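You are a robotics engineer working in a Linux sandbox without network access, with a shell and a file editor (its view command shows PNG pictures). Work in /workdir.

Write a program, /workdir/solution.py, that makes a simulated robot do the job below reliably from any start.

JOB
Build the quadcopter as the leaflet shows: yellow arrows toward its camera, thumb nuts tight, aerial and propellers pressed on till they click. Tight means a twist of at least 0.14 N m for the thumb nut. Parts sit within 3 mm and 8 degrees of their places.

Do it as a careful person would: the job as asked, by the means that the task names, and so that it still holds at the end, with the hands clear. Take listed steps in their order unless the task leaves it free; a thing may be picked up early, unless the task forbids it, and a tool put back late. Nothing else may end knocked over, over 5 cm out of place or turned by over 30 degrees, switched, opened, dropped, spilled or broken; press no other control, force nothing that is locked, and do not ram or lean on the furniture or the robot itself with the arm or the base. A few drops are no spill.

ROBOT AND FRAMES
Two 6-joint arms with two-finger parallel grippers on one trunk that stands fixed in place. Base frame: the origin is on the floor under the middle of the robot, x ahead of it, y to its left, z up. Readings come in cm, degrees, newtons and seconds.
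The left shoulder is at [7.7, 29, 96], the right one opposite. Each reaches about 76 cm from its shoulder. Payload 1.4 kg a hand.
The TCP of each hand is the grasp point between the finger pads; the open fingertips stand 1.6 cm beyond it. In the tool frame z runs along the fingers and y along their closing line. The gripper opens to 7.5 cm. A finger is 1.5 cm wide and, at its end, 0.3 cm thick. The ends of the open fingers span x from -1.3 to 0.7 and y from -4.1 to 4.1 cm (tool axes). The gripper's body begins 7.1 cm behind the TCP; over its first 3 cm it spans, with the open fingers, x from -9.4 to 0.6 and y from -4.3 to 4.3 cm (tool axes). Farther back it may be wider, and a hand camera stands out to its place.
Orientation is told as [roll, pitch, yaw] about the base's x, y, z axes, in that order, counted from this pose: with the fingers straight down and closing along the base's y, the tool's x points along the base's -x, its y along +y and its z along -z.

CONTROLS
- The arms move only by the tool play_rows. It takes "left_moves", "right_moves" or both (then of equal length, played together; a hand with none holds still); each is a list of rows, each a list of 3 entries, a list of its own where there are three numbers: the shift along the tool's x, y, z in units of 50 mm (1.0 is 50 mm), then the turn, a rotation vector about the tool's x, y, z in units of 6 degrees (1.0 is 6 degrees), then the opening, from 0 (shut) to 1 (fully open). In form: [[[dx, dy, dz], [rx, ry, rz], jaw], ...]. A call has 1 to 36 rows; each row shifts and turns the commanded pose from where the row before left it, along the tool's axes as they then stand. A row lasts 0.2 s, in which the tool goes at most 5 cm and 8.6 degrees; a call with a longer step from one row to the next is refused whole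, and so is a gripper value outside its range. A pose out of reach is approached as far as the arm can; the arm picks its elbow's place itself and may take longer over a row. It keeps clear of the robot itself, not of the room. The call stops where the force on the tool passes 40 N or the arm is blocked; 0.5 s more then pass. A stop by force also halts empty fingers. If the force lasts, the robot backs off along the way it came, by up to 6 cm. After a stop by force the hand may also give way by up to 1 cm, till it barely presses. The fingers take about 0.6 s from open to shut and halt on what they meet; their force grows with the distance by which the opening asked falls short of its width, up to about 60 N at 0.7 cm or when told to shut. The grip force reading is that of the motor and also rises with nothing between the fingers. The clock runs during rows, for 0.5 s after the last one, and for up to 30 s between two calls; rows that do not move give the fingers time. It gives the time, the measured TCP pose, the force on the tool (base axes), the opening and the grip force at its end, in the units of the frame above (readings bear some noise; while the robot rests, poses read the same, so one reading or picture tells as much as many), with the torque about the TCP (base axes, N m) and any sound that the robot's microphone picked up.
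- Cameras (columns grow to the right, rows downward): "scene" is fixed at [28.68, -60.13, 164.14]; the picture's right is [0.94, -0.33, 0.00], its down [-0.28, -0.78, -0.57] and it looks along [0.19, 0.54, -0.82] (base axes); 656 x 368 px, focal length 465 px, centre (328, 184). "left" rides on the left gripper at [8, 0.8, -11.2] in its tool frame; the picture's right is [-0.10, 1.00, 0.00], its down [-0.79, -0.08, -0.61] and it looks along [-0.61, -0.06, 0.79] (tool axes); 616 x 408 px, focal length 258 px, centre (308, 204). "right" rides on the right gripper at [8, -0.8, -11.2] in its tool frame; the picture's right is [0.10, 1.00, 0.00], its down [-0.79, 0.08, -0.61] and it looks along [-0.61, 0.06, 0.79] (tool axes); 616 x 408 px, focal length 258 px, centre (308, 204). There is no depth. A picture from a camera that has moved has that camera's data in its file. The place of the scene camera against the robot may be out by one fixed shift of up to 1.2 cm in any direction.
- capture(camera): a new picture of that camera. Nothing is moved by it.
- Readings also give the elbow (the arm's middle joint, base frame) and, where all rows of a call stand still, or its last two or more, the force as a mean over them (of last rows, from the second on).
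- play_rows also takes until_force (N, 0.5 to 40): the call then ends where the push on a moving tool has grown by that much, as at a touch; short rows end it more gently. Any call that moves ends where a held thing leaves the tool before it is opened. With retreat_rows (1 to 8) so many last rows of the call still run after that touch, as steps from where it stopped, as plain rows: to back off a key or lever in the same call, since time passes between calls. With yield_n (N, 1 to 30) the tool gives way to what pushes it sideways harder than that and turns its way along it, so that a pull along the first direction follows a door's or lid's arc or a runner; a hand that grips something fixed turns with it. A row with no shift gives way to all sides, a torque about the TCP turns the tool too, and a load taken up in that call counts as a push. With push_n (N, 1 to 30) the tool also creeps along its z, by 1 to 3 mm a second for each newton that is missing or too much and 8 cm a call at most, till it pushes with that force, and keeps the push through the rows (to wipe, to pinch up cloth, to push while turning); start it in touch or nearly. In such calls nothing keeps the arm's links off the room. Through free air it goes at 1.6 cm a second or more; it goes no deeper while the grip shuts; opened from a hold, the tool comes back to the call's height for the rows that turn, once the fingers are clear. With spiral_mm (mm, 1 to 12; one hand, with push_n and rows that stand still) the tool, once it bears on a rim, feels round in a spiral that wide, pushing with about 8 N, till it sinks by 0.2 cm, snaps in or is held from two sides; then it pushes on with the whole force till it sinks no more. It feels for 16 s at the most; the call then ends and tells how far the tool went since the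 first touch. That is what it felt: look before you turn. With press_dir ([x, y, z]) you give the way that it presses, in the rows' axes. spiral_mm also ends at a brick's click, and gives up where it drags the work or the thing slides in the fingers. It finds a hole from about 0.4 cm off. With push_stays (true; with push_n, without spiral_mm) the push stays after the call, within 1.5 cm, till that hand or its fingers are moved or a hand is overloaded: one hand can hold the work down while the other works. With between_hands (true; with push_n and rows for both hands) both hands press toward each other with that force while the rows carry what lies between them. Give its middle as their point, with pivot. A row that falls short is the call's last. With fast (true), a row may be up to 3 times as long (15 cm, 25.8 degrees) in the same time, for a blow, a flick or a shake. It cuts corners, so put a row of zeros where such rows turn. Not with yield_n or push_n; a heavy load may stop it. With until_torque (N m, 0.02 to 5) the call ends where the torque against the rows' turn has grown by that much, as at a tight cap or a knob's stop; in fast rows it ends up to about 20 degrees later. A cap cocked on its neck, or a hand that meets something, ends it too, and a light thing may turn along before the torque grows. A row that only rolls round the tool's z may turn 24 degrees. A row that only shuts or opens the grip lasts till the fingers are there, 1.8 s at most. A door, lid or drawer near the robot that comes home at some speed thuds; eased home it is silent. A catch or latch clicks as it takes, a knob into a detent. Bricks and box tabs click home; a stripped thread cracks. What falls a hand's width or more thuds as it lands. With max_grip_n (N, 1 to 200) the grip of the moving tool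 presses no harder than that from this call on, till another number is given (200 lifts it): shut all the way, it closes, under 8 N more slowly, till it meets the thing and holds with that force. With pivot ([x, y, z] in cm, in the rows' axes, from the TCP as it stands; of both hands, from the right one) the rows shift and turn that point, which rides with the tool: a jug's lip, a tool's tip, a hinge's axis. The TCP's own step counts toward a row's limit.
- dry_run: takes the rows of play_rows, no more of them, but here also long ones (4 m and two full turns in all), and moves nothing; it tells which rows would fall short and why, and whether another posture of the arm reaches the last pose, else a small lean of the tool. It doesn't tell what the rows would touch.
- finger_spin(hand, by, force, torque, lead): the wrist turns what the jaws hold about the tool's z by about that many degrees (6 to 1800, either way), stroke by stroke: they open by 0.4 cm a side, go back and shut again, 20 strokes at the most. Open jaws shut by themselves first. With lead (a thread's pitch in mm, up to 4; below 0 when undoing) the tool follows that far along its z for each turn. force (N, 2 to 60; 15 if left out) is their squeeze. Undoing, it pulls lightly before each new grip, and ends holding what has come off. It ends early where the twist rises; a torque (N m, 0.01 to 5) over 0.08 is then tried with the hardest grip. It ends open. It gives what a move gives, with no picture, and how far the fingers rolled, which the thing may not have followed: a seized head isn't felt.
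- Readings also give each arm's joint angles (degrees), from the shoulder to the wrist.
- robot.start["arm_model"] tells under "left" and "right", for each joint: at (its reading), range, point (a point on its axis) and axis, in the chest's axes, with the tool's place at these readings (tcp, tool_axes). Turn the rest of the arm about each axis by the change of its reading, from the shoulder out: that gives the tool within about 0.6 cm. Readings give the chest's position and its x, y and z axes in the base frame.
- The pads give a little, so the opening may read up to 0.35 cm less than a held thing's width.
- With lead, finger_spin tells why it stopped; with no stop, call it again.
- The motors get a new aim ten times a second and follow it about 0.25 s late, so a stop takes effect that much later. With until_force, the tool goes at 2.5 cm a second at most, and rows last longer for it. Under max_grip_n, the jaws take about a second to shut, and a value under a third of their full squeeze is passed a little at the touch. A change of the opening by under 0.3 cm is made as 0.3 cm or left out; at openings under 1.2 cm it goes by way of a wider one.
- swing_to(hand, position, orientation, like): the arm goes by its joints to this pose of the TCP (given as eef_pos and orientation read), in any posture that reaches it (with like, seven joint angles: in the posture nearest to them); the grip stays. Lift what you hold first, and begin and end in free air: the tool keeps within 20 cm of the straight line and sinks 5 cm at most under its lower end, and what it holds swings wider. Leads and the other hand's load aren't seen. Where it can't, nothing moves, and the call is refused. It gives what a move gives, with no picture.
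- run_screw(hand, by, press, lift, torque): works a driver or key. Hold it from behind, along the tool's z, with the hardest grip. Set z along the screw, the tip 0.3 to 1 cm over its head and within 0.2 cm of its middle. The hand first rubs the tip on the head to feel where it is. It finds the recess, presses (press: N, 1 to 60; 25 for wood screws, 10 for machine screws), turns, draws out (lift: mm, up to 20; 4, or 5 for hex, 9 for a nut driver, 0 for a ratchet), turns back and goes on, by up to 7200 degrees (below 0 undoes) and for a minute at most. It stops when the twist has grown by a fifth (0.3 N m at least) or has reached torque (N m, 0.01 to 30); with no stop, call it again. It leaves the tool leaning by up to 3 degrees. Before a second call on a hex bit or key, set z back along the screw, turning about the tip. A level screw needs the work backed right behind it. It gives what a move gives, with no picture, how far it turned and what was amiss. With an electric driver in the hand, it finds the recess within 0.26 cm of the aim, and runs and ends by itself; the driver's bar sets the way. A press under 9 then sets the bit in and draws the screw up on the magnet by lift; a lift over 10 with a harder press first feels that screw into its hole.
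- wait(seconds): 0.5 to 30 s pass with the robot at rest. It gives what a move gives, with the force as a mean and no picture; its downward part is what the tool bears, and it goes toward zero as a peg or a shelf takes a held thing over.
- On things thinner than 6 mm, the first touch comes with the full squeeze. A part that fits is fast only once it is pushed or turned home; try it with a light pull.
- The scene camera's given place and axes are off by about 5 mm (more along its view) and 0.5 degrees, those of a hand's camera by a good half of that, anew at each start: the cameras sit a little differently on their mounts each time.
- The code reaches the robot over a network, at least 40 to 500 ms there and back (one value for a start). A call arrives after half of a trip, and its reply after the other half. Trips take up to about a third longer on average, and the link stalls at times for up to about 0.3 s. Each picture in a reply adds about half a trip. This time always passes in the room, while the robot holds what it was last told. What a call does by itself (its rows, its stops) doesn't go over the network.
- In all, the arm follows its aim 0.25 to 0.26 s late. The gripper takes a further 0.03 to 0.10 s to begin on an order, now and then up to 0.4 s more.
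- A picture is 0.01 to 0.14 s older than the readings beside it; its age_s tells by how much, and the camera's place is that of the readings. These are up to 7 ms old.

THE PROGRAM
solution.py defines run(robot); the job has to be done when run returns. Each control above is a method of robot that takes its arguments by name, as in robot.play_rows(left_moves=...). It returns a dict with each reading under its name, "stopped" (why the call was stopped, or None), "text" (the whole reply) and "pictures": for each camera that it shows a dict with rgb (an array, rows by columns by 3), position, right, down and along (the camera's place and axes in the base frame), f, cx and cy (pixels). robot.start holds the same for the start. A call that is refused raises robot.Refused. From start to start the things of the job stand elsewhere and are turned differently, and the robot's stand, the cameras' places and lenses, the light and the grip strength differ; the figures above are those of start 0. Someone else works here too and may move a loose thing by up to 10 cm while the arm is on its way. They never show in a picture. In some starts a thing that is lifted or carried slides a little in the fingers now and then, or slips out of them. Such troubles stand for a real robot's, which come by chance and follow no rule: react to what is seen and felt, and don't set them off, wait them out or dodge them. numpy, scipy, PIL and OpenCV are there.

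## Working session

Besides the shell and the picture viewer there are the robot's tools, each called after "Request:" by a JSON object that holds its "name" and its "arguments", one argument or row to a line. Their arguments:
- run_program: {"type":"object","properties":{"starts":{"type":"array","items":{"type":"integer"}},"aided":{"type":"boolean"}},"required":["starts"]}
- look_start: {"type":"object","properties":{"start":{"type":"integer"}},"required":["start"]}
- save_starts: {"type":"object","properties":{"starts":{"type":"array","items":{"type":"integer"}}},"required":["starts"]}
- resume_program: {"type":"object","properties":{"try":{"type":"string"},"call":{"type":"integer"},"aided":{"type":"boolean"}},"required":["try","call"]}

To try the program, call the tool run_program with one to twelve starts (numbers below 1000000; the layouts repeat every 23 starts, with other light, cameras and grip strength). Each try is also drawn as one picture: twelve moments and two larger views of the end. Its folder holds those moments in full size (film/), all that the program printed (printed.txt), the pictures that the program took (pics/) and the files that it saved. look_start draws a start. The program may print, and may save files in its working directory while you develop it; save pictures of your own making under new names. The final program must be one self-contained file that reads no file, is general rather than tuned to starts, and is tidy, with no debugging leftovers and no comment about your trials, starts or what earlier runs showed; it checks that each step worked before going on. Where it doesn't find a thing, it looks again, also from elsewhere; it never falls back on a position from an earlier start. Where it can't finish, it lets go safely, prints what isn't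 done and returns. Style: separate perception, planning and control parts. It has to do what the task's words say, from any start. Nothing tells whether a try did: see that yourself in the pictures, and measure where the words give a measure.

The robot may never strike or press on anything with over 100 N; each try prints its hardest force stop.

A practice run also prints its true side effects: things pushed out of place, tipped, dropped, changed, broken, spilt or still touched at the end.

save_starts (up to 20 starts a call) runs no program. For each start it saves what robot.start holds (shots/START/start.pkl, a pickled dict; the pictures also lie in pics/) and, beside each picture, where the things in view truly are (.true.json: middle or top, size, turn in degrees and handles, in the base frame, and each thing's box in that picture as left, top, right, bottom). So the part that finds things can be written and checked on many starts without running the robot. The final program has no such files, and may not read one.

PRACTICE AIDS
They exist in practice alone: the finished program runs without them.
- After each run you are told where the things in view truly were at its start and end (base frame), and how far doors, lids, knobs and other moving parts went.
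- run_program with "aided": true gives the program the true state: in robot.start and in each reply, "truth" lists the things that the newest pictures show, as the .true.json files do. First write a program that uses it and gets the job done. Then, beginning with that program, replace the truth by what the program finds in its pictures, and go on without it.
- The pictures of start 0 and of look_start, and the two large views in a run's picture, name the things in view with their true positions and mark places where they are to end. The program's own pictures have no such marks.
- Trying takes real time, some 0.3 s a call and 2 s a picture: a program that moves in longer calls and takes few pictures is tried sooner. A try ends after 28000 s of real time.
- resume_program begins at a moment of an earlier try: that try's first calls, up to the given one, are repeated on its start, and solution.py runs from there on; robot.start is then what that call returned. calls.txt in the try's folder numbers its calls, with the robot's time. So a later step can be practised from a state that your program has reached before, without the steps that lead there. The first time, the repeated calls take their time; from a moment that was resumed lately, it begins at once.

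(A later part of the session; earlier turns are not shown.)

```bash
cd /workdir && cut -c1-210 runs/014_start1/trace.txt | sed -n 1,200p
```

```text
 892.2 #0 MOVE green propeller right (53.3,-18.6,77.3) L27 b-81 -> (37.5,-13.7,77.8) L-45 b143 spot cost 17.4
 902.8 #1 travel right True [ 0.2 0.6 0.6 0. -0.3 -0.4] other (44.1,40.0,95.8) L15 b-1
 902.8 #2 refit green propeller 0.52 [-0.8 -2.1 0.7 -1.1 -0.9 1.2]
 905.2 #3 glide [ -1.7 -2.4 -14.3 -1.1 -0.6 1.6] miss [ 0.6 0.1 -0.8 0.4 0.3 -0.1] F [ 2.4 0.8 -0.5] 
 905.2 #4 refit green propeller 0.50 [-0. 1.1 1.2 -0.6 0.2 -0.1]
 907.1 #5 glide [-0.5 1.2 -0.3 -1. -0.1 0. ] miss [-0.6 -1.2 -0.9 -0. 0.2 -0.1] F [-2.2 -0.8 0.8] 
 908.8 #6 glide [ 0.6 1.2 -12.1 0. -0.2 0.1] miss [-0.1 -1.9 -1.5 -0.6 0. 0.1] F [-1.6 -1.4 1. ] 
 910.2 #7 glide [ 0.1 1.9 0.5 0.6 -0. -0.1] miss [-0.6 0.4 0.1 -0. -0. 0.1] F [-4.5 -1.8 -1.1] 
 916.0 #10 glide [ 0. 0. 30. -0. 0. -0.] miss [-0.5 1.4 1.6 -0.1 0.1 0.3] F [-8.4 -3.4 -0.8] 
 916.0 #11 refit green propeller 0.55 [ 0.7 -2.6 -0.4 0.1 0.1 1. ]
 916.0 #11 taken False w 2.61/1.57 
 916.0 #11 MOVE green propeller right (53.0,-20.1,77.1) L11 b-1 -> (39.1,8.7,77.0) L10 b-58 spot cost 18.1
 922.0 #12 travel right True [-0.9 -1.4 -2.4 -0.3 0.4 -0.8] other (44.1,40.0,95.8) L15 b-1
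 922.0 #13 refit green propeller 0.55 [ 1.9 -0.5 -1.1 0.3 4. -1.3]
 924.2 #14 glide [ 3.9 0.9 -12.5 0.7 3.6 -0.5] miss [ 0.5 -0. 1.6 0.1 -0.5 0.2] F [-2.8 -1.6 -0.5] 
 924.2 #15 refit green propeller 0.53 [ 0.2 -0. -0.2 -1.4 2.4 0.2]
 926.3 #16 glide [ 0.3 0.3 -3.9 -1.5 2.9 -0. ] miss [ 0.1 -0.3 -0.3 0.3 0.1 -0. ] F [-2.7 -0.7 0.2] 
 928.0 #17 glide [ -0.1 0.3 -12.7 -0.3 -0.1 0. ] miss [-0.6 0.1 -2.9 -0.1 0.3 0. ] F [-9.3 -2. 1.7] 
 929.3 #18 glide [ 0.6 -0.1 1.9 0.1 -0.3 -0. ] miss [ 0.6 0.5 1.1 -0.3 -0.2 -0.1] F [-7.5 -1.1 0.1] 
 932.9 #20 glide [ 0. 0. 30. -0. -0. 0.] miss [ 1.5 -0.3 4.1 0. -0.3 0. ] F [-9.3 -0.8 -0.3] 
 932.9 #21 taken True w 2.03/2.00 [ 0.9 -0.1 -0.9 4.7 -0.9 -0.9]
 937.9 #22 travel right True [ 0.2 0.8 -1.9 -0. 0.6 -0.5] other (44.1,40.0,95.8) L15 b-1
 940.5 #24 glide [ 0.3 -1.4 -24.1 0. -0.3 0.5] miss [ 1.2 -0.6 0.4 0.1 -0.2 -0.2] F [ 1.1 -0.6 1.8] 
 941.9 #25 glide [-1.2 0.6 -4.9 -0.1 0.2 0.2] miss [ 0.3 0.1 1.8 0.2 -0. 0.3] F [-1.6 -2.9 1.4] 
 943.2 #26 glide [-0.3 -0.1 -1.8 -0.2 0. -0.3] miss [ 0. 0.6 1.8 -0.2 0.1 0.1] F [ 0. -0.7 2. ] 
 947.6 #29 glide [ 0. 0. 30. -0. 0. 0.] miss [-0.7 -0.2 -4.6 -0.1 0.1 0.1] F [-3. -4. -0.8] 
 947.6 #30 refit green propeller 0.52 [1.6 0.9 0.1 2.2 5.2 0.5]
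 947.6 #30 MOVE green propeller left (40.5,9.3,77.2) L-33 b32 -> (62.8,7.3,81.9) L60 b-44 rear right green propeller cost 9.8
 954.8 #31 travel left True [ 1.7 1.6 4.3 -0. -0.4 -0.2] other (43.9,-40.1,95.5) L14 b-1
 954.8 #32 refit green propeller 0.51 [-3.1 -0.1 -0.7 -1. 0.8 -0.9]
 957.1 #33 glide [ -4.4 -1.8 -19.5 -1. 1.2 -0.7] miss [-1.4 0.4 1.3 -0. 0.1 0. ] F [-3.3 0.8 2.5] 
 957.1 #34 refit green propeller 0.47 [-0.5 -0.3 -0.6 0.1 1.7 0. ]
 959.1 #35 glide [ 1.3 -0.7 -4.5 0.1 1.6 0. ] miss [-0.8 -0.7 -1.3 -0. 0.2 0. ] F [-8.3 1.4 1.8] 
 960.9 #36 glide [ 0.8 0.7 -11.7 0. -0.2 -0. ] miss [-0.7 -1.2 9.2 -0.4 0.3 -0.3] F [ 8.2 -0.6 1.9] 
 962.4 #37 glide [ 0.7 1.2 -10.2 0.4 -0.3 0.3] miss [-1. -0.7 9.5 -0.7 0.9 0.6] F [ 5.4 -0.4 3.9] 
 964.0 #38 glide [ 1. 0.7 -9.5 0.7 -0.9 -0.6] miss [-1.7 -1. 8.3 -1. 1.1 0.7] F [-1.6 1.6 6.2] 
 965.5 #39 glide [ 1.7 1. -8.3 1. -1.1 -0.7] miss [-0.3 -1.5 7.5 -0.6 1. 0.6] F [-2.5 3. 7.8] 
 968.6 #41 glide [ 0. 0. 30. -0. 0. -0.] miss [ 3.1 2.9 -23.1 1.4 -2.4 -0.9] F [ 0.8 1. -2.6] 
 968.6 #42 refit green propeller 0.48 [-0.6 -1.1 -0.5 -0.4 -2.1 -0.9]
 968.6 #42 taken False w 3.31/1.57 
 968.6 #42 MOVE green propeller left (40.1,9.0,77.0) L-34 b30 -> (62.8,7.3,81.9) L60 b-44 rear right green propeller cost 10.6
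 973.0 #43 travel left True [-0.4 0.2 5.4 -0.1 -0.4 -0. ] other (43.9,-40.1,95.5) L14 b-1
 973.0 #44 refit green propeller 0.53 [-0.2 -0.4 -0.3 0.3 1.2 0.1]
 975.4 #45 glide [ 0.4 -0.7 -20. 0.5 1.6 0.1] miss [ 5.1 -1. -7.8 -0.4 -2. -0.1] F [-2.6 0.7 0.7] 
 975.4 #46 refit green propeller 0.50 [ 0.1 0.3 -1.4 -2.2 -2.5 0.3]
 977.5 #47 glide [-5.7 1.9 4.8 -1.9 -0.5 0.3] miss [ 5.6 -1.9 -4.1 -0.2 -1.3 -0.4] F [ 2.6 -1.2 -1. ] 
 979.1 #48 glide [-5.6 1.9 4.1 0.2 1.3 0.4] miss [ 1.9 0.1 0.3 0. -0.6 0. ] F [ 2. 0. -0.4] 
 980.8 #49 glide [ -1.9 -0.1 -13.3 -0. 0.6 -0. ] miss [-0.6 -1.5 9.3 -0.7 0.3 0.1] F [1.1 0.2 3.2] 
 982.4 #50 glide [ 0.6 1.5 -10.3 0.7 -0.3 -0.1] miss [-0.8 -1.6 9.1 -0.9 0.6 0.5] F [-2.8 1. 5.3] 
 983.9 #51 glide [ 0.8 1.6 -9.1 0.9 -0.6 -0.5] miss [-0. -1.9 8.2 -1. 1. 0.4] F [ 2. -0.1 6.7] 
 985.5 #52 glide [ 0. 1.9 -8.2 1. -1. -0.4] miss [-0.3 -2. 8. -0.9 0.8 0.5] F [2.6 0.4 6.9] 
 988.5 #54 glide [ 0. 0. 30. -0. 0. -0.] miss [ 3.1 5.7 -25.3 2.1 -1.7 -0.9] F [-0.1 -0.3 -0.9] 
 988.5 #54 LOST green propeller [39. 8.37 75.39]
 992.2 #55 travel left True [-0.7 2.1 0.5 -0.1 0.7 -0.1] other (29.9,-47.8,99.8) L14 b-1
 999.6 #58 travel left True [-0.2 -1.4 5.7 0.1 -0.3 -0.2] other (33.9,-5.9,81.0) L16 b143
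1007.5 #61 travel left True [-1.3 0.2 3. -0.2 0.1 -0.4] other (34.9,-3.7,81.1) L22 b-4
1007.5 #63 SEARCHED [39. 8.37 76. ] gone [] found [('green propeller', array([39.19, 8.28, 75.89]), np.float64(-0.06), 0.47)] missing []
1007.5 #63 taken False w 7.48/1.57 
1007.5 #63 MOVE green propeller left (40.3,9.2,77.2) L-39 b42 -> (62.8,7.2,82.0) L55 b-44 rear right green propeller cost 10.2
1019.2 #64 travel left True [-1.2 1.1 1.6 -0.1 0. -0.3] other (44.1,-40.1,95.7) L15 b-0
1019.2 #65 refit green propeller 0.51 [-1.8 1. -0.7 -2.8 0.2 0.5]
1021.5 #66 glide [ -0.6 0.7 -17.1 -2.7 0.2 0.8] miss [ 0.4 -0.6 -0.2 0.4 -0.1 -0.3] F [-0.2 -0.1 0. ] 
1021.5 #67 refit green propeller 0.48 [-0.3 -0.1 -0.9 -1.3 -0.8 0.3]
1023.5 #68 glide [-1. 0.9 -2.8 -1.7 -0.7 0.6] miss [-0.1 -0.6 0.8 -0. -0.3 0.1] F [ 6.1 -2.5 -2. ] 
1025.2 #69 glide [ 0.1 0.6 -13.8 0. 0.3 -0.1] miss [ 2.1 -1. 8.7 -0.2 -0.1 0.2] F [-1.6 0.2 3.5] 
1026.7 #70 glide [-2.1 1. -9.7 0.2 0.1 -0.2] miss [ 1.6 -1.3 9. -0.2 -0.1 0. ] F [-1.8 0.1 7. ] 
1028.2 #71 glide [-1.6 1.3 -9. 0.2 0.1 -0. ] miss [ 1.7 -0.7 8.7 -0.2 -0.1 0.1] F [-0.9 -1. 9.3] 
1029.7 #72 glide [-1.7 0.7 -8.7 0.2 0.1 -0.1] miss [ 2.4 -1.9 7.6 -0.2 -0.2 0.2] F [ 5.4 -1.2 10.5] 
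1032.9 #74 glide [ 0. 0. 30. -0. -0. 0.] miss [ -1.6 2.3 -25.3 -0.2 -0.4 -0.5] F [ 8.2 -0.6 -2.8] 
1032.9 #75 refit green propeller 0.50 [-0.2 -0.7 -0.4 -0. -1.6 0.2]
1032.9 #75 taken False w 2.52/1.57 
1032.9 #75 MOVE aerial left (67.9,33.6,77.8) L33 b-12 -> (55.9,-2.6,89.0) L-40 b90 aerial cost 9.7
1039.4 #76 travel left True [-0.1 -0.2 -6.2 -0.2 0.4 -0.3] other (44.1,-40.1,95.7) L15 b-0
1039.4 #77 refit aerial 0.24 [ 2.1 0.3 -0.6 0.4 2.3 -0.3]
1041.8 #78 glide [ 3.3 0.7 -5.9 0.6 2. 0. ] miss [ 6.2 -0.6 1.1 -0.1 -1.7 0.1] F [-6.2 0.9 1.7] 
1041.8 #79 refit aerial 0.08 [ 1. -1.1 0.6 -1.3 -1. -0.5]
1044.2 #80 glide [-5.6 0.6 -3.8 -1.1 0.7 -0.6] miss [-0.6 0.4 -4.1 0. 0.2 0.2] F [ 9.4 -0.3 0.1] 
1045.7 #81 glide [ 0.6 -0.4 -8.9 -0. -0.2 -0.2] miss [-1.6 -0.8 -4.2 0.2 0.4 0. ] F [ 2.2 -0.1 1.5] 
1047.0 #82 glide [ 1.6 0.8 3.2 -0.2 -0.4 -0. ] miss [ 1.8 0.4 7.4 -0. -0.5 0. ] F [-5.5 -0.6 0. ] 
1048.6 #83 glide [-1.8 -0.4 -7.4 0. 0.5 -0. ] miss [-0.9 -0.2 -3.8 0. 0.2 0.1] F [6.1 0. 3.1] 
1050.0 #84 glide [ 0.9 0.2 3.8 -0. -0.2 -0.1] miss [ 0.6 0.9 0.9 0.1 -0.2 -0.3] F [12.4 0.3 -1.1] 
1053.7 #86 glide [ 0. 0. 30. 0. -0. -0.] miss [-1.2 -0.3 -7.9 -0.2 0.7 -0.1] F [-7.9 -0.7 -0.6] 
1053.7 #87 in hand 0.13 [-7.3 -2.5 12.2 0.9 -2.2 1.7]
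1053.7 #87 taken True w 3.65/3.80 [-9.1 -1.8 13.1 0.6 -3.5 1.5]
1053.7 #87 ADAPTED [-9.1 -1.8 13.1 0.6 -3.5 1.5] aerial (54.8,-3.6,90.6) L-43 b-157
1060.9 #88 travel left True [-1.4 2.1 -2.6 0.1 0.7 -0. ] other (61.1,-22.0,86.4) L42 b37
1062.4 #89 glide [ 1.4 -2.1 -7.4 -0.1 -0.7 0. ] miss [-0.9 1.8 -3.4 -0. 0.5 -0.1] F [ 0. -0.4 -0.3] 
1062.4 #91 measure [0.11 0.21] [-4.2 0.2 -0.7 0.2 -3.8 -0.9] [ 0.4 -0.2 -0.7 0.1 -0.4 0. ] fix [-0.2 1. -0.8 -0.1 -0.1 0.1] [ 0.3 -1.5 -0.9 0.2 -0. 0.1]
1062.4 #91 in hand 0.12 [ -6.5 0.2 -7. 0.5 -10.4 -1.2]
1062.4 #91 measure [0.12 0.21] [ 0.9 0.3 1.9 -0.1 2.1 -0.3] [0. 0. 0. 0.1 0. 0. ] fix [-0.2 1. -0.8 -0.1 -0.1 0.1] [ 0.2 -1.5 -0.8 0.2 0. 0.1]
1062.4 #91 ADAPTED [ -9.8 0.7 -5.8 0.6 -12.1 -2.4] aerial (54.3,-4.1,90.6) L-55 b-151
1062.4 #91 ADAPTED [ -9.8 0.7 -5.8 0.6 -12.1 -2.4] aerial (54.3,-4.1,90.6) L-55 b-151
1068.0 #92 travel left True [ -4.5 7. -13.8 2.3 2.3 0.2] other (43.9,-40.0,95.4) L14 b-0
1069.5 #93 glide [ 4.5 -7. 3.8 -2.3 -2.3 -0.2] miss [-0.8 -0.4 -8.2 0.7 0.5 -0.3] F [ 0.5 -1.5 0.1] 
1069.5 #95 measure [0.2 0.25] [-0.7 -0.2 -0.3 -0.1 -0.9 0.4] [-0.2 -0.3 0.1 -0.1 0.2 0.1] fix [-0.5 0.5 -0.4 -0.1 -0.2 0.2] [ 2.3 -0.7 -1.7 -0. -0. 0.1]
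1069.5 #95 in hand 0.32 [ 10. 7.7 -10.7 -3.6 5.4 -5.3]
1069.5 #95 measure [0.39 0.27] [ 6.1 -4.6 4.6 2.4 8.1 4.2] [-0. -0. 0. -0. 0.1 0. ] fix [-0.4 0.6 -0.6 -0. -0.2 0.2] [ 2.3 -0.7 -1.8 0. -0. 0.1]
1069.5 #95 ADAPTED [15.4 2.9 -6.5 -1.8 12.7 -0.3] spot (42.8,14.4,78.1) L26 b-71
1069.5 #95 ADAPTED [15.4 2.9 -6.5 -1.8 12.7 -0.3] spot (42.8,13.9,78.1) L26 b-64
1069.5 #95 SET ASIDE
1085.1 #97 travel left True [-0.5 1.7 3.7 0.4 -0.2 -0.1] other (43.6,-40.1,95.6) L15 b-0
1087.7 #99 glide [ 0.9 -2.2 -29.6 -0.2 1.5 0.1] miss [ 5.2 3.1 0.9 0.2 -0.3 0.2] F [-1.1 -0.1 0.6] 
1089.2 #100 glide [-5.2 -3.1 -5.4 -0.2 0.3 -0.2] miss [ 3.3 0.9 1.1 0.1 -0.3 -0.2] F [1. 0.5 1.3] 
1090.5 #101 glide [-3.3 -0.9 -1.1 -0.1 0.3 0.2] miss [ 2.9 1.8 1.6 0. -0.5 0. ] F [1.2 0.5 0.7] 
1094.9 #104 glide [ 0. 0. 30. 0. 0. -0.] miss [-1.5 -1.1 -0.3 -0. 0.1 -0.1] F [ 0. 0.4 -2. ] 
1094.9 #105 refit aerial 0.01 [ 4.6 11.7 0.6 -1.2 -0.5 1.1]
1094.9 #105 LOST aerial [45.53 30.73 76.24]
1102.4 #106 travel left True [-0.4 1.8 0.1 -0.2 0.3 0.1] other (42.8,13.4,83.7) L14 b146
1109.4 #109 travel left True [ 0.9 1.2 1.1 0.2 -0.2 -0.1] other (42.0,21.8,84.2) L11 b-17
1117.1 #112 travel left True [ 0.1 0.3 -1. -0.5 0. -0.4] other (37.8,24.4,82.8) L37 b100
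1117.1 #114 SEARCHED [45.53 30.73 76. ] gone [] found [('aerial', array([44.33, 34.81, 78.7 ]), np.float64(-0.76), 0.28)] missing []
1117.1 #114 MOVE aerial left (42.6,36.3,77.1) L34 b-40 -> (48.9,26.2,77.6) L-32 b-124 spot cost 11.8
1126.5 #115 travel left True [ 2. 1.4 4.3 -0. -0.2 -0. ] other (44.0,-40.0,95.5) L14 b-0
1126.5 #116 refit aerial 0.38 [ 1.9 -1. -1.8 -0.9 2. -1.7]
1128.8 #117 glide [ -0.7 -2. -19.4 -0.9 2.2 -1.6] miss [-2.4 -0.1 -3. 0.2 0.4 0.1] F [ 0.1 -1. 0.4] 
1128.8 #118 refit aerial 0.28 [ 0.3 -0.7 -0.3 -0.8 0.6 -1.3]
1130.7 #119 glide [ 3. -0.5 0.5 -1. 0.2 -1.5] miss [-2.5 0.8 -0. 0.2 0.4 0.1] F [-2.4 -0.6 0.7] 
1132.5 #120 glide [ 2.5 -0.8 -13. -0.2 -0.4 -0.1] miss [-2.1 -0. 11.5 -0.5 0.2 0.3] F [-6.6 -0.4 11.7] 
1134.0 #121 glide [ 2.1 0. -12.5 0.5 -0.2 -0.3] miss [-1.8 -0.1 11.8 -0.7 0.3 0.2] F [-10.3 -0.4 17.6] 
1135.5 #122 glide [ 1.8 0.1 -11.8 0.7 -0.3 -0.2] miss [-1.6 -0.1 11.5 -1.5 0.5 0.5] F [-11.9 1.5 20.9] 
1137.1 #123 glide [ 1.6 0.1 -11.5 1.5 -0.5 -0.5] miss [-1.9 -0. 10.6 -1.1 0.5 0.6] F [-13.1 2.6 26.1] 
1140.2 #125 glide [ 0. 0. 30. 0. -0. 0.] miss [ -0.5 -0.1 -26.2 1.2 0.6 -0.9] F [-0.5 1.5 0.4] 
1140.2 #126 refit aerial 0.27 [ 0.4 -1.5 -0.2 -1.5 0.6 -1.8]
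1140.2 #126 taken False w 5.48/3.80 
1140.2 #126 MOVE aerial left (44.7,34.5,81.1) L44 b-44 -> (38.6,25.0,77.2) L-22 b-78 spot cost 12.2
1143.4 #127 travel left True [ 0.4 0.8 -0. -0. 0.2 -0.2] other (44.0,-40.0,95.6) L14 b-0
1143.4 #128 refit aerial 0.44 [-0.5 2.9 0.5 -0.1 2.3 -1.2]
1145.5 #129 glide [ -0.5 2.4 -12.8 -0.1 2. -1. ] miss [ 0.9 -0.3 -14.9 0.1 0.6 -0.1] F [-3. -2.1 0.8] 
1145.5 #130 refit aerial 0.44 [-0. -0.3 0.1 -0.9 -0.3 -0.5]
1147.7 #131 glide [-0.8 0.2 12.6 -1. -0.9 -0.5] miss [ 0.9 -0.4 -5.9 -0. 0.1 -0.2] F [-0.1 0.9 -1.9] 
1149.0 #132 glide [-0.9 0.4 5.9 0. -0.1 0.2] miss [ 1.6 0.5 -1.7 0.1 -0.1 0.2] F [ 4.4 3. -1.1] 
1150.7 #133 glide [ -1.6 -0.5 -11.3 -0.1 0.1 -0.2] miss [-0.8 0.9 -2.1 0.2 0.1 -0.3] F [ 0.3 -0.1 0.7] 
1154.4 #135 glide [ 0. 0. 30. -0. 0. -0.] miss [-2.2 -1.9 -0.4 -0.2 0.3 0.3] F [ 0.3 1.2 -1.4] 
1154.4 #136 taken True w 1.10/1.24 [-3.1 0.8 0.7 -0.3 -1.1 -2.1]
1159.0 #137 travel left True [-0.9 0.4 3.7 -0.6 -0.3 -0.2] other (44.0,-40.1,95.6) L14 b-0
1161.7 #139 glide [ 1. -0.6 -30.6 -0.3 0.1 0.7] miss [ 1. -0.1 -1.8 -0. 0.2 0.1] F [ 3.3 -2.5 -1.1] 
1163.0 #140 glide [-1. 0.1 -2.7 0. -0.2 -0.1] miss [ 0. -0.1 0.3 0.2 0.2 0.1] F [0.5 0.2 0.5] 
1167.3 #143 glide [ 0. 0. 30. 0. 0. 0.] miss [-0. -0. 0.8 -0.1 -0.2 -0.1] F [-0.3 0. -1.2] 
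1167.3 #144 refit aerial 0.46 [ 1. -0.7 0.7 -0.7 0.7 1.5]
1167.3 #144 MOVE aerial left (37.7,29.2,77.3) L-19 b103 -> (55.5,-3.3,87.7) L55 b15 aerial cost 3.3
1176.9 #145 travel left True [ 2.2 2.2 3.1 0.1 -0.1 -0.2] other (44.0,-40.1,95.6) L14 b-0
1176.9 #146 refit aerial 0.40 [ 0.2 -1.5 -0.3 0.2 0.7 -0. ]
1179.2 #147 glide [ -1.7 -3.7 -17. 0.1 0.8 0.2] miss [-0.9 0.5 -0.8 0. -0.1 0.2] F [-0.6 0.1 1.1] 
1179.2 #148 refit aerial 0.36 [-0.1 -0.3 -1.4 -0.3 1.1 0.4]
1181.2 #149 glide [ 0.9 -0.8 -2.6 -0.4 1.1 0.2] miss [-0.9 -1. 0.3 0. 0. -0.3] F [-1.3 -0.5 0.9] 
1182.9 #150 glide [ 0.9 1. -13.3 -0. -0. 0.3] miss [ 0. 1. 0.2 -0.1 0.3 0.4] F [ 0. -0.8 2. ] 
1186.5 #152 glide [ 0. 0. 30. 0. -0. -0.] miss [-0.4 -0.6 0.4 0.1 0. -0.1] F [ 0.7 0.7 -0.4] 
1186.5 #153 taken True w 3.65/3.80 [ 0.3 0.3 0.5 -0.1 0.4 0. ]
1192.4 #154 travel left True [-2.1 1.2 4.6 -0.5 0.2 -0.3] other (57.3,-22.1,85.4) L27 b10
1194.1 #155 glide [ 2.1 -1.2 -14.6 0.5 -0.2 0.3] miss [-0.6 -0.1 -3.3 0.1 0.3 -0.1] F [-3.2 4.7 -0.1] 
1194.1 #157 measure [0.15 0.32] [-0.2 0.1 0.2 0. -0.3 0.2] [ 0.2 0.2 0. -0. 0.1 0. ] fix [ 1. -1.1 -1.1 0.1 0.1 -0.3] [-0.9 -1.8 -2.3 0.2 0.1 0.2]
1194.1 #157 in hand 0.17 [-0. -0. -0. 1.1 0. 0.7]
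1194.1 #157 measure [0.15 0.32] [-0. 0. 0.1 -1.1 0. -0.7] [-0. -0. -0. -0. -0. -0.] fix [ 1. -1.1 -1.2 0.1 0.1 -0.3] [-0.8 -1.8 -2.3 0.2 0.1 0.2]
1197.4 #158 glide [ 2. 1.9 -4.5 0. 0. 0.1] miss [ 0.2 -0.9 -0.2 0.1 -0.1 -0. ] F [-2.6 2.3 0.3] 
1197.4 #160 measure [0.15 0.3 ] [ 0.2 -0. -0.3 -0. 0.2 -0.1] [ 0.1 0.2 0. -0. 0.1 0.1] fix [ 1.9 -2.4 -1.9 0.3 0.1 -0.3] [-0.9 -1.9 -2.2 0.2 0.2 0.2]
1197.4 #160 in hand 0.15 [ 0. -0. 0. 0.3 0. 0.2]
1197.4 #160 measure [0.15 0.31] [-0. 0. -0. -0.3 -0.1 -0.2] [-0. -0. -0. 0. -0. 0.] fix [ 1.9 -2.4 -1.9 0.3 0.1 -0.3] [-0.8 -1.8 -2.2 0.2 0.1 0.2]
1200.8 #161 glide [ 1. 2.7 -1. 0.1 0. 0.3] miss [ 0.6 -0.4 0.8 -0. -0.2 0. ] F [ 0.7 -2.6 -0.4] 
1202.9 #162 press 5 3 part [-1.6 0.8 -9.1 0.1 0.7 -0.2] F [ 4. -3.7 1.6] 
1202.9 #162 engaged True
1206.2 #163 press 12 15 part [-1. -0.8 1.2 -0.2 -0.2 0.1] F [-0.2 -0.5 0. ] 
1209.7 #164 !! heard: snap
1209.7 #164 press 12 17 part [ 0.1 1.1 -0.8 -0.1 -0.2 0. ] F [-1.8 2.6 0.3] 
1211.7 #165 press 5 0 part [-0.4 0.2 -1.3 -0.2 0.2 -0.2] F [ 1.2 -2.2 -1.3] 
1213.1 #166 press 2 0 part [-0.4 0.3 -0.6 -0.1 0.2 0.1] F [-8.9 7.8 -0.6] 
1213.1 #166 fast False
1216.1 #168 glide [ 0.4 -1.2 24.4 0.2 -0. 0. ] miss [-1.1 2.1 -3.1 0.2 0.4 -0.1] F [-0.3 1. -1.8] 
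1219.1 #169 travel left True [-3.1 3.7 -8.5 0.6 1.1 -0.3] other (44.3,-39.8,95.5) L14 b-1
1220.5 #170 glide [ 3.1 -3.7 -1.5 -0.6 -1.1 0.3] miss [ 0.4 0.6 1.3 -0. 0.1 0.1] F [ 1.8 -2.1 0.6] 
1220.5 #172 measure [0.12 0.03] [ 0.6 -0. -0.4 -0.2 0.9 -0.3] [-0.1 -0.3 -0.1 -0.4 0.5 -0.2] fix [ 0.9 -0.9 -1. 0.1 0.3 -0. ] [ 2.3 -0.7 -1.6 -0.1 -0. 0.1]
1220.5 #172 in hand 0.14 [ 4.8 0.4 -9. -0.8 15.6 0.2]
1220.5 #172 measure [0.14 0.03] [-0.2 0. 0.6 0.8 -0.3 0.4] [-0. 0.1 0.1 0.1 -0.1 0. ] fix [ 0.7 -0.7 -1.1 0.2 0.4 0. ] [ 2.2 -0.5 -1.6 -0. 0. 0.2]
1220.5 #172 ADAPTED [ 5.2 0.4 -8.7 -0.4 16.2 0.5] aerial (54.9,-3.6,87.6) L71 b23
1220.5 #172 ADAPTED [ 5.2 0.4 -8.7 -0.4 16.2 0.5] aerial (54.9,-3.6,87.6) L71 b23
1224.7 #173 travel left True [-1.3 3.6 -7.1 0.5 1.3 -0.3] other (44.0,-39.8,95.6) L14 b-1
1226.0 #174 glide [ 1.3 -3.6 -2.9 -0.5 -1.3 0.3] miss [-0.1 1.1 -1.1 0.1 0.2 0. ] F [-1.5 3.4 0.6] 
1226.0 #176 measure [0.11 0.04] [-2.4 -0.3 4.6 0.1 -6. -0.2] [0. 0.1 0.2 0.2 0.2 0.1] fix [ 1.2 -1. 0.9 0. -0. -0. ] [ 2.4 -0.7 -1.5 -0.1 -0. 0.1]
1226.0 #176 in hand 0.16 [ 4. 0.5 -23. -0.2 36.8 0.5]
1226.0 #176 measure [0.18 0.04] [-1.5 -0.3 5.4 0.4 -1.7 -0.1] [ 0. -0. -0. 0.1 0.1 -0. ] fix [ 1.3 -0.4 0.4 0. -0. -0.1] [ 2.4 -0.5 -1.4 -0.1 -0. 0.1]
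1226.0 #176 ADAPTED [ 0.2 -0.1 -13. 0.2 29.2 0.3] spot (38.2,-8.0,78.4) L70 b7
1230.7 #177 glide [-11. -5.6 -14.6 11.3 -26.9 0.7] miss [-2.4 -2.2 3.2 -2.3 1.6 0.1] F [-2.2 2. 1.5] 
1230.7 #179 measure [0.13 0.04] [-0.3 0.4 2. 0.2 -1.5 0.6] [ 0.3 -0.3 -0. 0. -0.3 0.2] fix [ 2.1 -1.7 -0.1 -0.1 -0. -0.1] [ 2.6 -1. -1.5 -0.1 -0. 0.1]
1230.7 #179 in hand 0.15 [ -1.7 -0.5 10.7 0.1 -11.5 -0.5]
1230.7 #179 measure [0.15 0.04] [-0.1 0. -0.1 0.1 -0.2 0.1] [ 0.1 -0. 0. 0.1 0. 0.1] fix [ 2.2 -2. -0.4 -0. -0. -0.1] [ 2.5 -0.9 -1.5 -0.1 -0.1 0.1]
1234.5 #180 glide [ 0.8 2.9 -1.5 -3. 10.3 0.1] miss [ 4.6 -6.5 1.2 -1.2 0.4 -0.8] F [ 0.8 -1.2 -0.3] 
1236.0 #181 glide [-4.6 6.5 -1.2 1.2 -0.4 0.8] miss [ 1.6 -2.9 1.8 -0.1 0.6 -0.4] F [ 2.9 -3. -1.2] 
1238.0 #182 press 5 3 part [ 0.7 -2.7 1.5 -0.3 0.1 -0.2] F [ 0.2 -1. 4.4] 
1239.6 #183 press 3 0 part [ 1. -1.2 0.6 -0.3 0.1 -0.1] F [ 1.3 -2. -1.2] 
1240.9 #184 glide [-1.1 0.9 0.3 0.3 -0.1 0.1] miss [ 0.6 -1. 0.1 -0.5 0.4 -0.1] F [ 0.8 -0.6 -0.7] 
1240.9 #186 measure [0.12 0.04] [ 0.3 0. -0. -0.1 -0.2 -0.1] [ 0.1 0.2 0. 0.2 -0. -0. ] fix [ 3.2 -2.5 0.1 0. 0. -0.1] [ 2.5 -0.9 -1.7 -0. -0. 0.1]
1240.9 #186 in hand 0.13 [ -4.8 -0.6 15.5 0.3 -18.7 -0.5]
1240.9 #186 measure [0.12 0.04] [ 0.1 -0.1 0.1 0.1 -0.2 -0.1] [-0. -0. 0. 0.1 0.1 -0. ] fix [ 3.2 -2.6 0.3 0. 0. -0.1] [ 2.5 -0.9 -1.6 -0.1 -0. 0.1]
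1244.9 #187 glide [-0.7 1.3 6.2 -6. 17.3 0. ] miss [13.3 -0.1 -3.8 0.1 -1.5 0. ] F [ 0.6 3. -1. ] 
1246.4 #188 glide [-13.3 0.1 3.8 -0.1 1.5 -0. ] miss [ 7.9 -2.5 -1.8 -0.9 -1.2 -0.8] F [ 5.1 -2.2 -1.1] 
1248.3 #189 press 5 3 part [ 4.7 -7.1 -1.3 -0.9 -0.6 -0.9] F [ 3.5 -0.1 -1.8] 
1249.9 #190 press 3 0 part [ 4. -5.5 3.6 -0.3 -0.4 -0.7] F [-3.9 8.1 -0.7] 
1251.4 #191 glide [-2.7 6.2 -4. 0.3 0.4 0.7] miss [ 2.2 -6.1 4.3 0. -0.6 -1.1] F [ 2.3 -3.7 -0.1] 
1252.9 #192 glide [-2.2 6.1 -4.3 -0. 0.6 1.1] miss [ 1.2 -4.5 5.4 -0.7 -0.9 -0.4] F [-3. 6.5 -0.6] 
1254.8 #193 press 5 3 part [ 2.1 -2.5 -2.5 -1. -0.3 -0.1] F [1.9 2.2 2.8] 
1256.3 #194 press 3 0 part [ 2. -1.5 -1.8 -0.9 -0.6 0.1] F [ 2.1 1.3 -1.7] 
```

```bash
cd /workdir && cut -c1-200 runs/014_start1/trace.txt | sed -n 200,352p | grep -v " glide " 
```

```text
1256.3 #194 press 3 0 part [ 2. -1.5 -1.8 -0.9 -0.6 0.1] F [ 2.1 1.3 -1.7] 
1260.9 #197 press 5 3 part [-0.1 -1.9 -2.5 0.3 -0.1 -0.3] F [1.2 2. 2.3] 
1262.4 #198 press 3 0 part [ 0.4 -0.7 -3. 0.2 -0.2 0.1] F [ 2.7 0. -0.4] 
1267.1 #201 press 5 3 part [-2.9 0.1 -2.8 0.7 0.8 -0.6] F [0.8 2.3 1.9] 
1268.7 #202 press 3 0 part [-2.4 1.4 -2. 0.3 0.4 -0. ] F [ 2.9 -3.4 -2. ] 
1270.0 #205 measure [0.15 0.03] [ 3. 0.4 -0.5 -0.1 2.6 0.4] [-0.1 0.9 0.5 1. 0.3 -0.1] fix [ 2.2 -1.5 0.7 0.3 -0.2 0.1] [ 3. -0.7 -1.6 0. -0.1 0.2]
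1270.0 #205 in hand 0.19 [-14.7 -1.2 20.7 0.4 -27.4 -1.3]
1270.0 #205 measure [0.2 0.03] [ 0.1 -0. -0. 0.2 -0.1 -0. ] [ 0.1 -0.2 0. -0.1 -0. -0. ] fix [ 2.3 -1.3 0.5 0.3 -0.2 0.1] [ 2.8 -0.9 -1.5 0. -0.1 0.2]
1273.8 #206 !! left hand out of reach, approached as far as the arm can: row 5 (row 5: the arm can't take that pose from this posture; short by 0.8 cm and 2.0 degrees)
1277.7 #208 press 5 3 part [11. 8.3 -6.1 0.4 -6.1 1.1] F [ 0.3 -1. 3.7] 
1277.7 #208 engaged True
1279.2 #209 !! left hand out of reach, approached as far as the arm can: row 3 (row 3: the arm can't take that pose from this posture; short by 0.9 cm and 2.0 degrees)
1279.2 #209 press 12 15 part [ 9.5 8.3 -4.8 0.1 -5.2 0.7] F [-3.1 1.7 9.8] 
1281.4 #210 !! stopped in row 6 (left hand): the arm was blocked; the commanded pose is now the measured one
1281.4 #210 press 12 17 part [23.3 12.6 -4.4 0.7 -7.3 1.2] F [-3.9 2.7 0.7] stopped in row 6 (left hand): the arm was blocked; the comma
1282.7 #211 !! left hand out of reach, approached as far as the arm can: row 1 (row 1: the arm can't take that pose from this posture; short by 1.9 cm and 7.0 degrees)
1282.7 #211 press 12 20 part [24.1 7.4 -3.2 -0.7 -7.2 0.9] F [-2.1 1.5 1.5] 
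1284.0 #212 !! left hand out of reach, approached as far as the arm can: row 2 (row 2: the arm can't take that pose from this posture; short by 1.1 cm and 2.0 degrees)
1284.0 #212 press 12 21 part [24.9 4.1 -2. -1.7 -7. 0.7] F [-3.3 2.2 11. ] 
1286.0 #213 press 5 0 part [ 6. 11. -18.2 1.7 -2. -0.4] F [ 2.3 -5.7 11.7] 
1287.3 #214 press 2 0 part [ 9.7 8.6 -5.2 1.2 -3.3 -0.4] F [ 0.6 -4.4 15.5] 
1287.3 #214 fast True
1291.6 #219 measure [0.11] [ 1.7 -0.8 -1.3 0.1 -0.6 0.2] fix [-0. -0.6 0.5 0.1 -0.6 -0.4] [ 2.7 -1.5 -1.3 -0. -0.1 0.2]
1291.6 #219 NOT IN PLACE aerial [ 36.8 12.5 -5.7 0.4 -10.4 0.1]
1291.6 #219 TRUTH [{'name': 'satellite aerial', 'centre': [61.2, 1.6, 85.6], 'size': [3.8, 3.8, 6.8], 'yaw': 57.0, 'tilt': 35, 'foot_top_z': [81.3, 89.8]}, {'name': 'satellite aerial', 'centre': [61.1
1291.6 #219 MOVE aerial right (58.1,-2.2,87.2) L45 b8 -> (55.5,-3.4,87.9) L35 b15 aerial cost 2.8
1299.7 #220 travel right True [ 4.9 -0.4 -3.3 0.1 0.7 -0.5] other (44.2,40.7,91.0) L9 b-2
1299.7 #221 refit aerial 0.10 [ 5.1 6.1 -1.6 0.1 0.2 -0.6]
1299.7 #221 LOST aerial [59.54 -1.45 84.88]
1304.7 #222 !! travel left False [-14.7 21.4 -75. 3.7 5.3 -0.3] other (62.7,-12.3,82.3) L37 b25
1310.8 #225 !! travel left False [ 14.2 8. -27.3 3.4 5.9 -2.8] other (50.5,7.7,84.7) L42 b17
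1317.1 #228 !! travel left False [ 12.3 9.6 -28.7 3.6 6.2 -2.6] other (62.2,3.4,89.0) L8 b140
1317.1 #230 SEARCHED [59.54 -1.45 76. ] gone [] found [] missing [('aerial', 1)]
1327.0 #231 !! travel left False [ -3.3 6.9 -65.5 3.6 5.8 -2. ] other (51.8,-24.3,91.2) L18 b-2
1330.9 #234 !! travel left False [ -3.4 4.8 -53.1 3.2 6.3 -2.2] other (39.7,-22.4,87.5) L-14 b-3
1335.1 #237 !! travel left False [ -3. 10.7 -47.4 3. 6.1 -2.4] other (35.8,-1.8,91.7) L13 b4
1341.4 #240 !! travel left False [ 0.3 13. -32. 3.6 6. -2.5] other (46.8,1.2,91.7) L-2 b125
1347.2 #243 !! travel left False [ -8.1 12.6 -44.8 3.3 5.5 -2.4] other (52.1,-5.8,91.3) L-1 b127
1351.1 #246 !! travel left False [ -5.5 8.7 -67.1 3.1 5.7 -2.1] other (60.1,-20.7,91.5) L1 b108
1355.6 #249 !! travel left False [ -7. 10.2 -67. 3.3 5.6 -1.7] other (58.6,-41.5,91.0) L20 b63
1359.3 #252 !! travel left False [-11.2 15.3 -56.5 3.5 6.1 -2. ] other (51.8,-47.9,87.2) L12 b85
1363.7 #255 !! travel left False [-14. 14.6 -60. 3.4 6.2 -1.8] other (47.6,-47.8,87.2) L-0 b96
1369.9 #258 !! travel left False [-16.6 10.9 -69.8 3.1 6. -1.5] other (33.9,-48.5,87.5) L24 b22
1376.4 #261 !! travel left False [-13.3 6.9 -74. 3. 6. -2.2] other (41.3,-34.3,87.6) L7 b-82
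1381.1 #264 !! travel left False [ -7.9 3.9 -70.6 3.1 5.8 -1.8] other (59.2,-30.6,91.6) L24 b-16
1381.1 #266 SEARCHED gone [] found [] missing [('aerial', 1)]
1389.4 #267 !! travel left False [-13.8 24.5 -71.2 5.4 3.9 -1.4] other (54.7,-14.0,83.7) L13 b-2
1395.5 #270 !! travel left False [-14.7 9. -70.5 3.2 6.5 -2.5] other (44.6,-2.4,86.7) L34 b-52
1403.6 #273 !! travel left False [-15.3 13.9 -67.1 3. 5.8 -1.8] other (57.2,-8.2,85.7) L43 b115
1408.7 #276 !! travel left False [-20.6 3.8 -57.1 0.5 6.9 -2.5] other (56.0,0.4,90.6) L20 b126
1408.7 #278 refit thumb nut 0.22 [ -0.8 -0.1 -0.3 2.2 -3.4 -21. ]
1408.7 #278 refit green propeller 0.21 [ 0.3 1.2 -0.9 4.8 2.6 -0.2]
1408.7 #278 SEARCHED [53.16 -3.14 78.18] gone [] found [('aerial', array([ 37.98, -20.7 , 86.34]), np.float64(-0.97), 0.18)] missing []
1408.7 #278 taken False w 7.51/3.80 
1408.7 #278 MOVE thumb nut right (43.4,-3.1,77.0) L43 b21 -> (57.2,-1.0,82.6) L40 b60 rear right thumb nut cost 2.7
1420.8 #279 travel right True [ 6.2 1.8 -2. 0.2 0.4 -0.6] other (44.3,40.6,90.8) L9 b-2
1420.8 #280 refit thumb nut 0.44 [ 0.7 -1.5 -0.5 0.7 2.9 1.1]
1422.9 #282 refit thumb nut 0.44 [ 1. 0.3 -0.4 0.4 1. 1. ]
1431.5 #288 taken True w 1.91/2.10 [-2.4 -0.4 -0.5 0.3 -0.1 0.2]
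1435.5 #289 travel right True [ 6.7 -0. -1.8 0.1 0.2 -1. ] other (48.3,17.1,78.1) L26 b16
1437.1 #292 measure [0.12] [ 1.9 0.3 -2.8 0. 1.2 -0.4] fix [-2.3 1.6 0.7 0.1 0.5 0.2] [-0.2 -1.8 1.1 0.1 -0.1 0.3]
1437.1 #292 in hand 0.12 [-0. -0.1 0. 0.1 0.3 -0.2]
1437.1 #292 measure [0.11] [ 0.7 0.4 -1.2 -0.7 0.1 0.6] fix [-2.2 1.4 0.6 0.1 0.5 0.2] [-0.8 -1. 2.4 0.4 0.2 0.4]
1437.1 #292 ADAPTED [ 2.6 0.6 -3.9 -0.5 1.6 -0. ] rear right thumb nut (57.3,-0.8,82.3) L41 b60
1437.1 #292 ADAPTED [ 2.6 0.6 -3.9 -0.5 1.6 -0. ] rear right thumb nut (57.3,-0.8,82.3) L41 b60
1441.4 #293 travel right True [ 4.8 -0.3 -8.8 -0.2 1.1 -0.8] other (47.3,18.1,78.6) L31 b9
1442.7 #296 measure [0.12] [-0.5 -0.3 1. 0.7 -0.4 -0.6] fix [-4. 0.7 1.8 1. 0.7 1.2] [-0. -1.9 1.1 -0. 0.1 0.2]
1442.7 #296 in hand 0.12 [-0. -0.4 -0.1 1.1 0. -0.5]
1442.7 #296 measure [0.12] [-0.2 0.4 0.8 -0.8 0.9 0.1] fix [-4.2 0.5 2.2 1. 0.7 1.3] [ 0.2 -2.6 0.2 0.4 -0. 0.3]
1446.3 #299 measure [0.08] [-0.1 -0.1 0.4 -0.2 -0.3 0.4] fix [-4.3 0.4 2.5 1. 0.7 1.3] [-0.7 -1.6 0.3 0.6 0.1 0.4]
1446.3 #299 in hand 0.09 [ 0.6 0. 0.1 0. 8.2 -0.1]
1446.3 #299 measure [0.1] [-0.1 0.1 -0.3 -0.3 -1.5 0.4] fix [-4.3 0.5 2.5 1. 0.7 1.2] [-0.7 -1.6 0.2 0.6 0. 0.4]
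1453.1 #302 press 5 3 part [ 0.2 -1.1 -1.3 -0.2 0.1 -0.2] F [5.1 2.6 2.3] 
1453.1 #302 BEFORE TURN height 0.5664117407725087
1454.5 #303 press 2 1 part [-0.1 0.1 1. -0.1 0.2 -0.2] F [-5.3 -2.1 0.6] 
1456.5 #304 press 5 0 part [-0.7 -1.2 -5.5 -0.3 0.3 -0.1] F [-0.3 0.2 -2. ] 
1457.8 #305 press 2 0 part [-0.3 0.5 0.1 0.1 0.1 -0.3] F [1.6 1. 1.6] 
1457.8 #305 fast True
1459.5 #306 press 4 3 part [-0.8 0.3 -0.5 -0.2 0.3 -0.2] F [2.6 0.5 3.6] 
1461.6 #307 press 6 3 part [-0.9 0.2 0.8 0.1 0.2 0.2] F [-0.1 0.1 0.6] 
1463.5 #308 press 5 0 part [-0.8 -1.1 -4.5 -0.2 0.3 -0. ] F [ 2.3 1.7 -1.3] 
1464.9 #309 press 2 0 part [-0.4 -0.9 0.5 -0. -0. -0.1] F [0.3 0.8 0.9] 
1464.9 #309 fast True
1464.9 #309 engaged True
1464.9 #309 lowered True [ -1.3 -0.8 6.4 0. 0.2 -19.9]
1469.3 #314 measure [0.21] [ 1.7 0.8 -0.4 -2.1 -2.4 0.2] fix [-3.7 0.2 2.5 1. 0.6 1.1] [-1.2 -1.3 -0.5 0.4 -0.1 0.1]
1469.3 #314 FITTED rear right thumb nut [ 0.6 -0. 6. -1.6 -1.8 1. ]
1469.3 #314 TRUTH [{'name': 'thumb nut', 'centre': [58.5, 0.1, 81.6], 'size': [2.1, 2.1, 1.2], 'yaw': 174.0, 'tilt': 0, 'foot_top_z': [81.0, 82.2]}]
1474.8 #315 !! travel left False [-22.8 21. -80.9 3.9 6.9 -0.5] other (55.1,-15.7,86.4) L10 b-6
1474.8 #315 TIGHT rear right thumb nut False [ 0.6 -0. 6. -1.9 -1.6 16. ]
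1480.9 #317 !! stopped in row 8 (left hand): the arm was blocked (hand on something outside); the commanded pose is now the measured one
1485.2 #318 stroke 0.003 w 0.00 g 25 z 81.18 F [-6.5 1. -1.6] (174.0, 81.0)
1485.2 #319 TRUTH 26 [(174.0, [81.0, 82.2])]
1505.1 #324 stroke 0.037 w 0.00 g 27 z 81.18 F [-3.8 1. -0.1] (174.0, 81.0)
1505.1 #325 TRUTH 26 [(174.0, [81.0, 82.2])]
1518.5 #330 stroke 0.064 w 1.97 g 32 z 81.18 F [-4.4 -0.3 -0.5] (130.0, 81.0)
1518.5 #331 TRUTH 34 [(174.0, [81.0, 82.2]), (130.0, [81.0, 82.2])]
1528.2 #335 stroke 0.020 w 1.97 g 32 z 81.18 F [-3. -0.3 0.5] (84.0, 81.0)
1528.2 #336 TRUTH 34 [(130.0, [81.0, 82.2]), (84.0, [81.0, 82.2])]
1537.7 #340 stroke 0.086 w 1.97 g 38 z 81.18 F [-5.6 0.4 0. ] (40.0, 81.0)
1537.7 #341 TRUTH 42 [(84.0, [81.0, 82.2]), (40.0, [81.0, 82.2])]
1545.5 #344 stroke 0.045 w 2.00 g 38 z 81.18 F [-2.8 -0.9 0.1] (-6.0, 81.0)
1545.5 #345 TRUTH 42 [(39.0, [81.0, 82.2]), (-6.0, [81.0, 82.2])]
1553.3 #348 stroke 0.031 w 1.97 g 55 z 81.18 F [-3.1 0. -0.5] (-52.0, 80.9)
1553.3 #349 TRUTH 50 [(-7.0, [81.0, 82.2]), (-52.0, [80.9, 82.1])]
1561.2 #352 stroke 0.066 w 1.94 g 55 z 81.18 F [-0.5 -0.1 0.1] (-97.0, 80.9)
1561.2 #353 TRUTH 50 [(-52.0, [80.9, 82.1]), (-97.0, [80.9, 82.1])]
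1570.5 #357 stroke 0.021 w 1.94 g 55 z 81.18 F [-3.5 0. 0.1] (-142.0, 80.9)
1570.5 #358 TRUTH 200 [(-97.0, [80.9, 82.1]), (-142.0, [80.9, 82.1])]
1579.8 #362 stroke 0.110 w 1.97 g 55 z 81.18 F [-5.1 1.4 0. ] (173.0, 80.9)
1579.8 #363 TRUTH 200 [(-142.0, [80.9, 82.1]), (173.0, [80.9, 82.1])]
1589.1 #367 stroke 0.084 w 1.97 g 55 z 81.18 F [-3.8 1.7 0.6] (128.0, 80.9)
1589.1 #368 TRUTH 200 [(173.0, [80.9, 82.1]), (128.0, [80.9, 82.1])]
```

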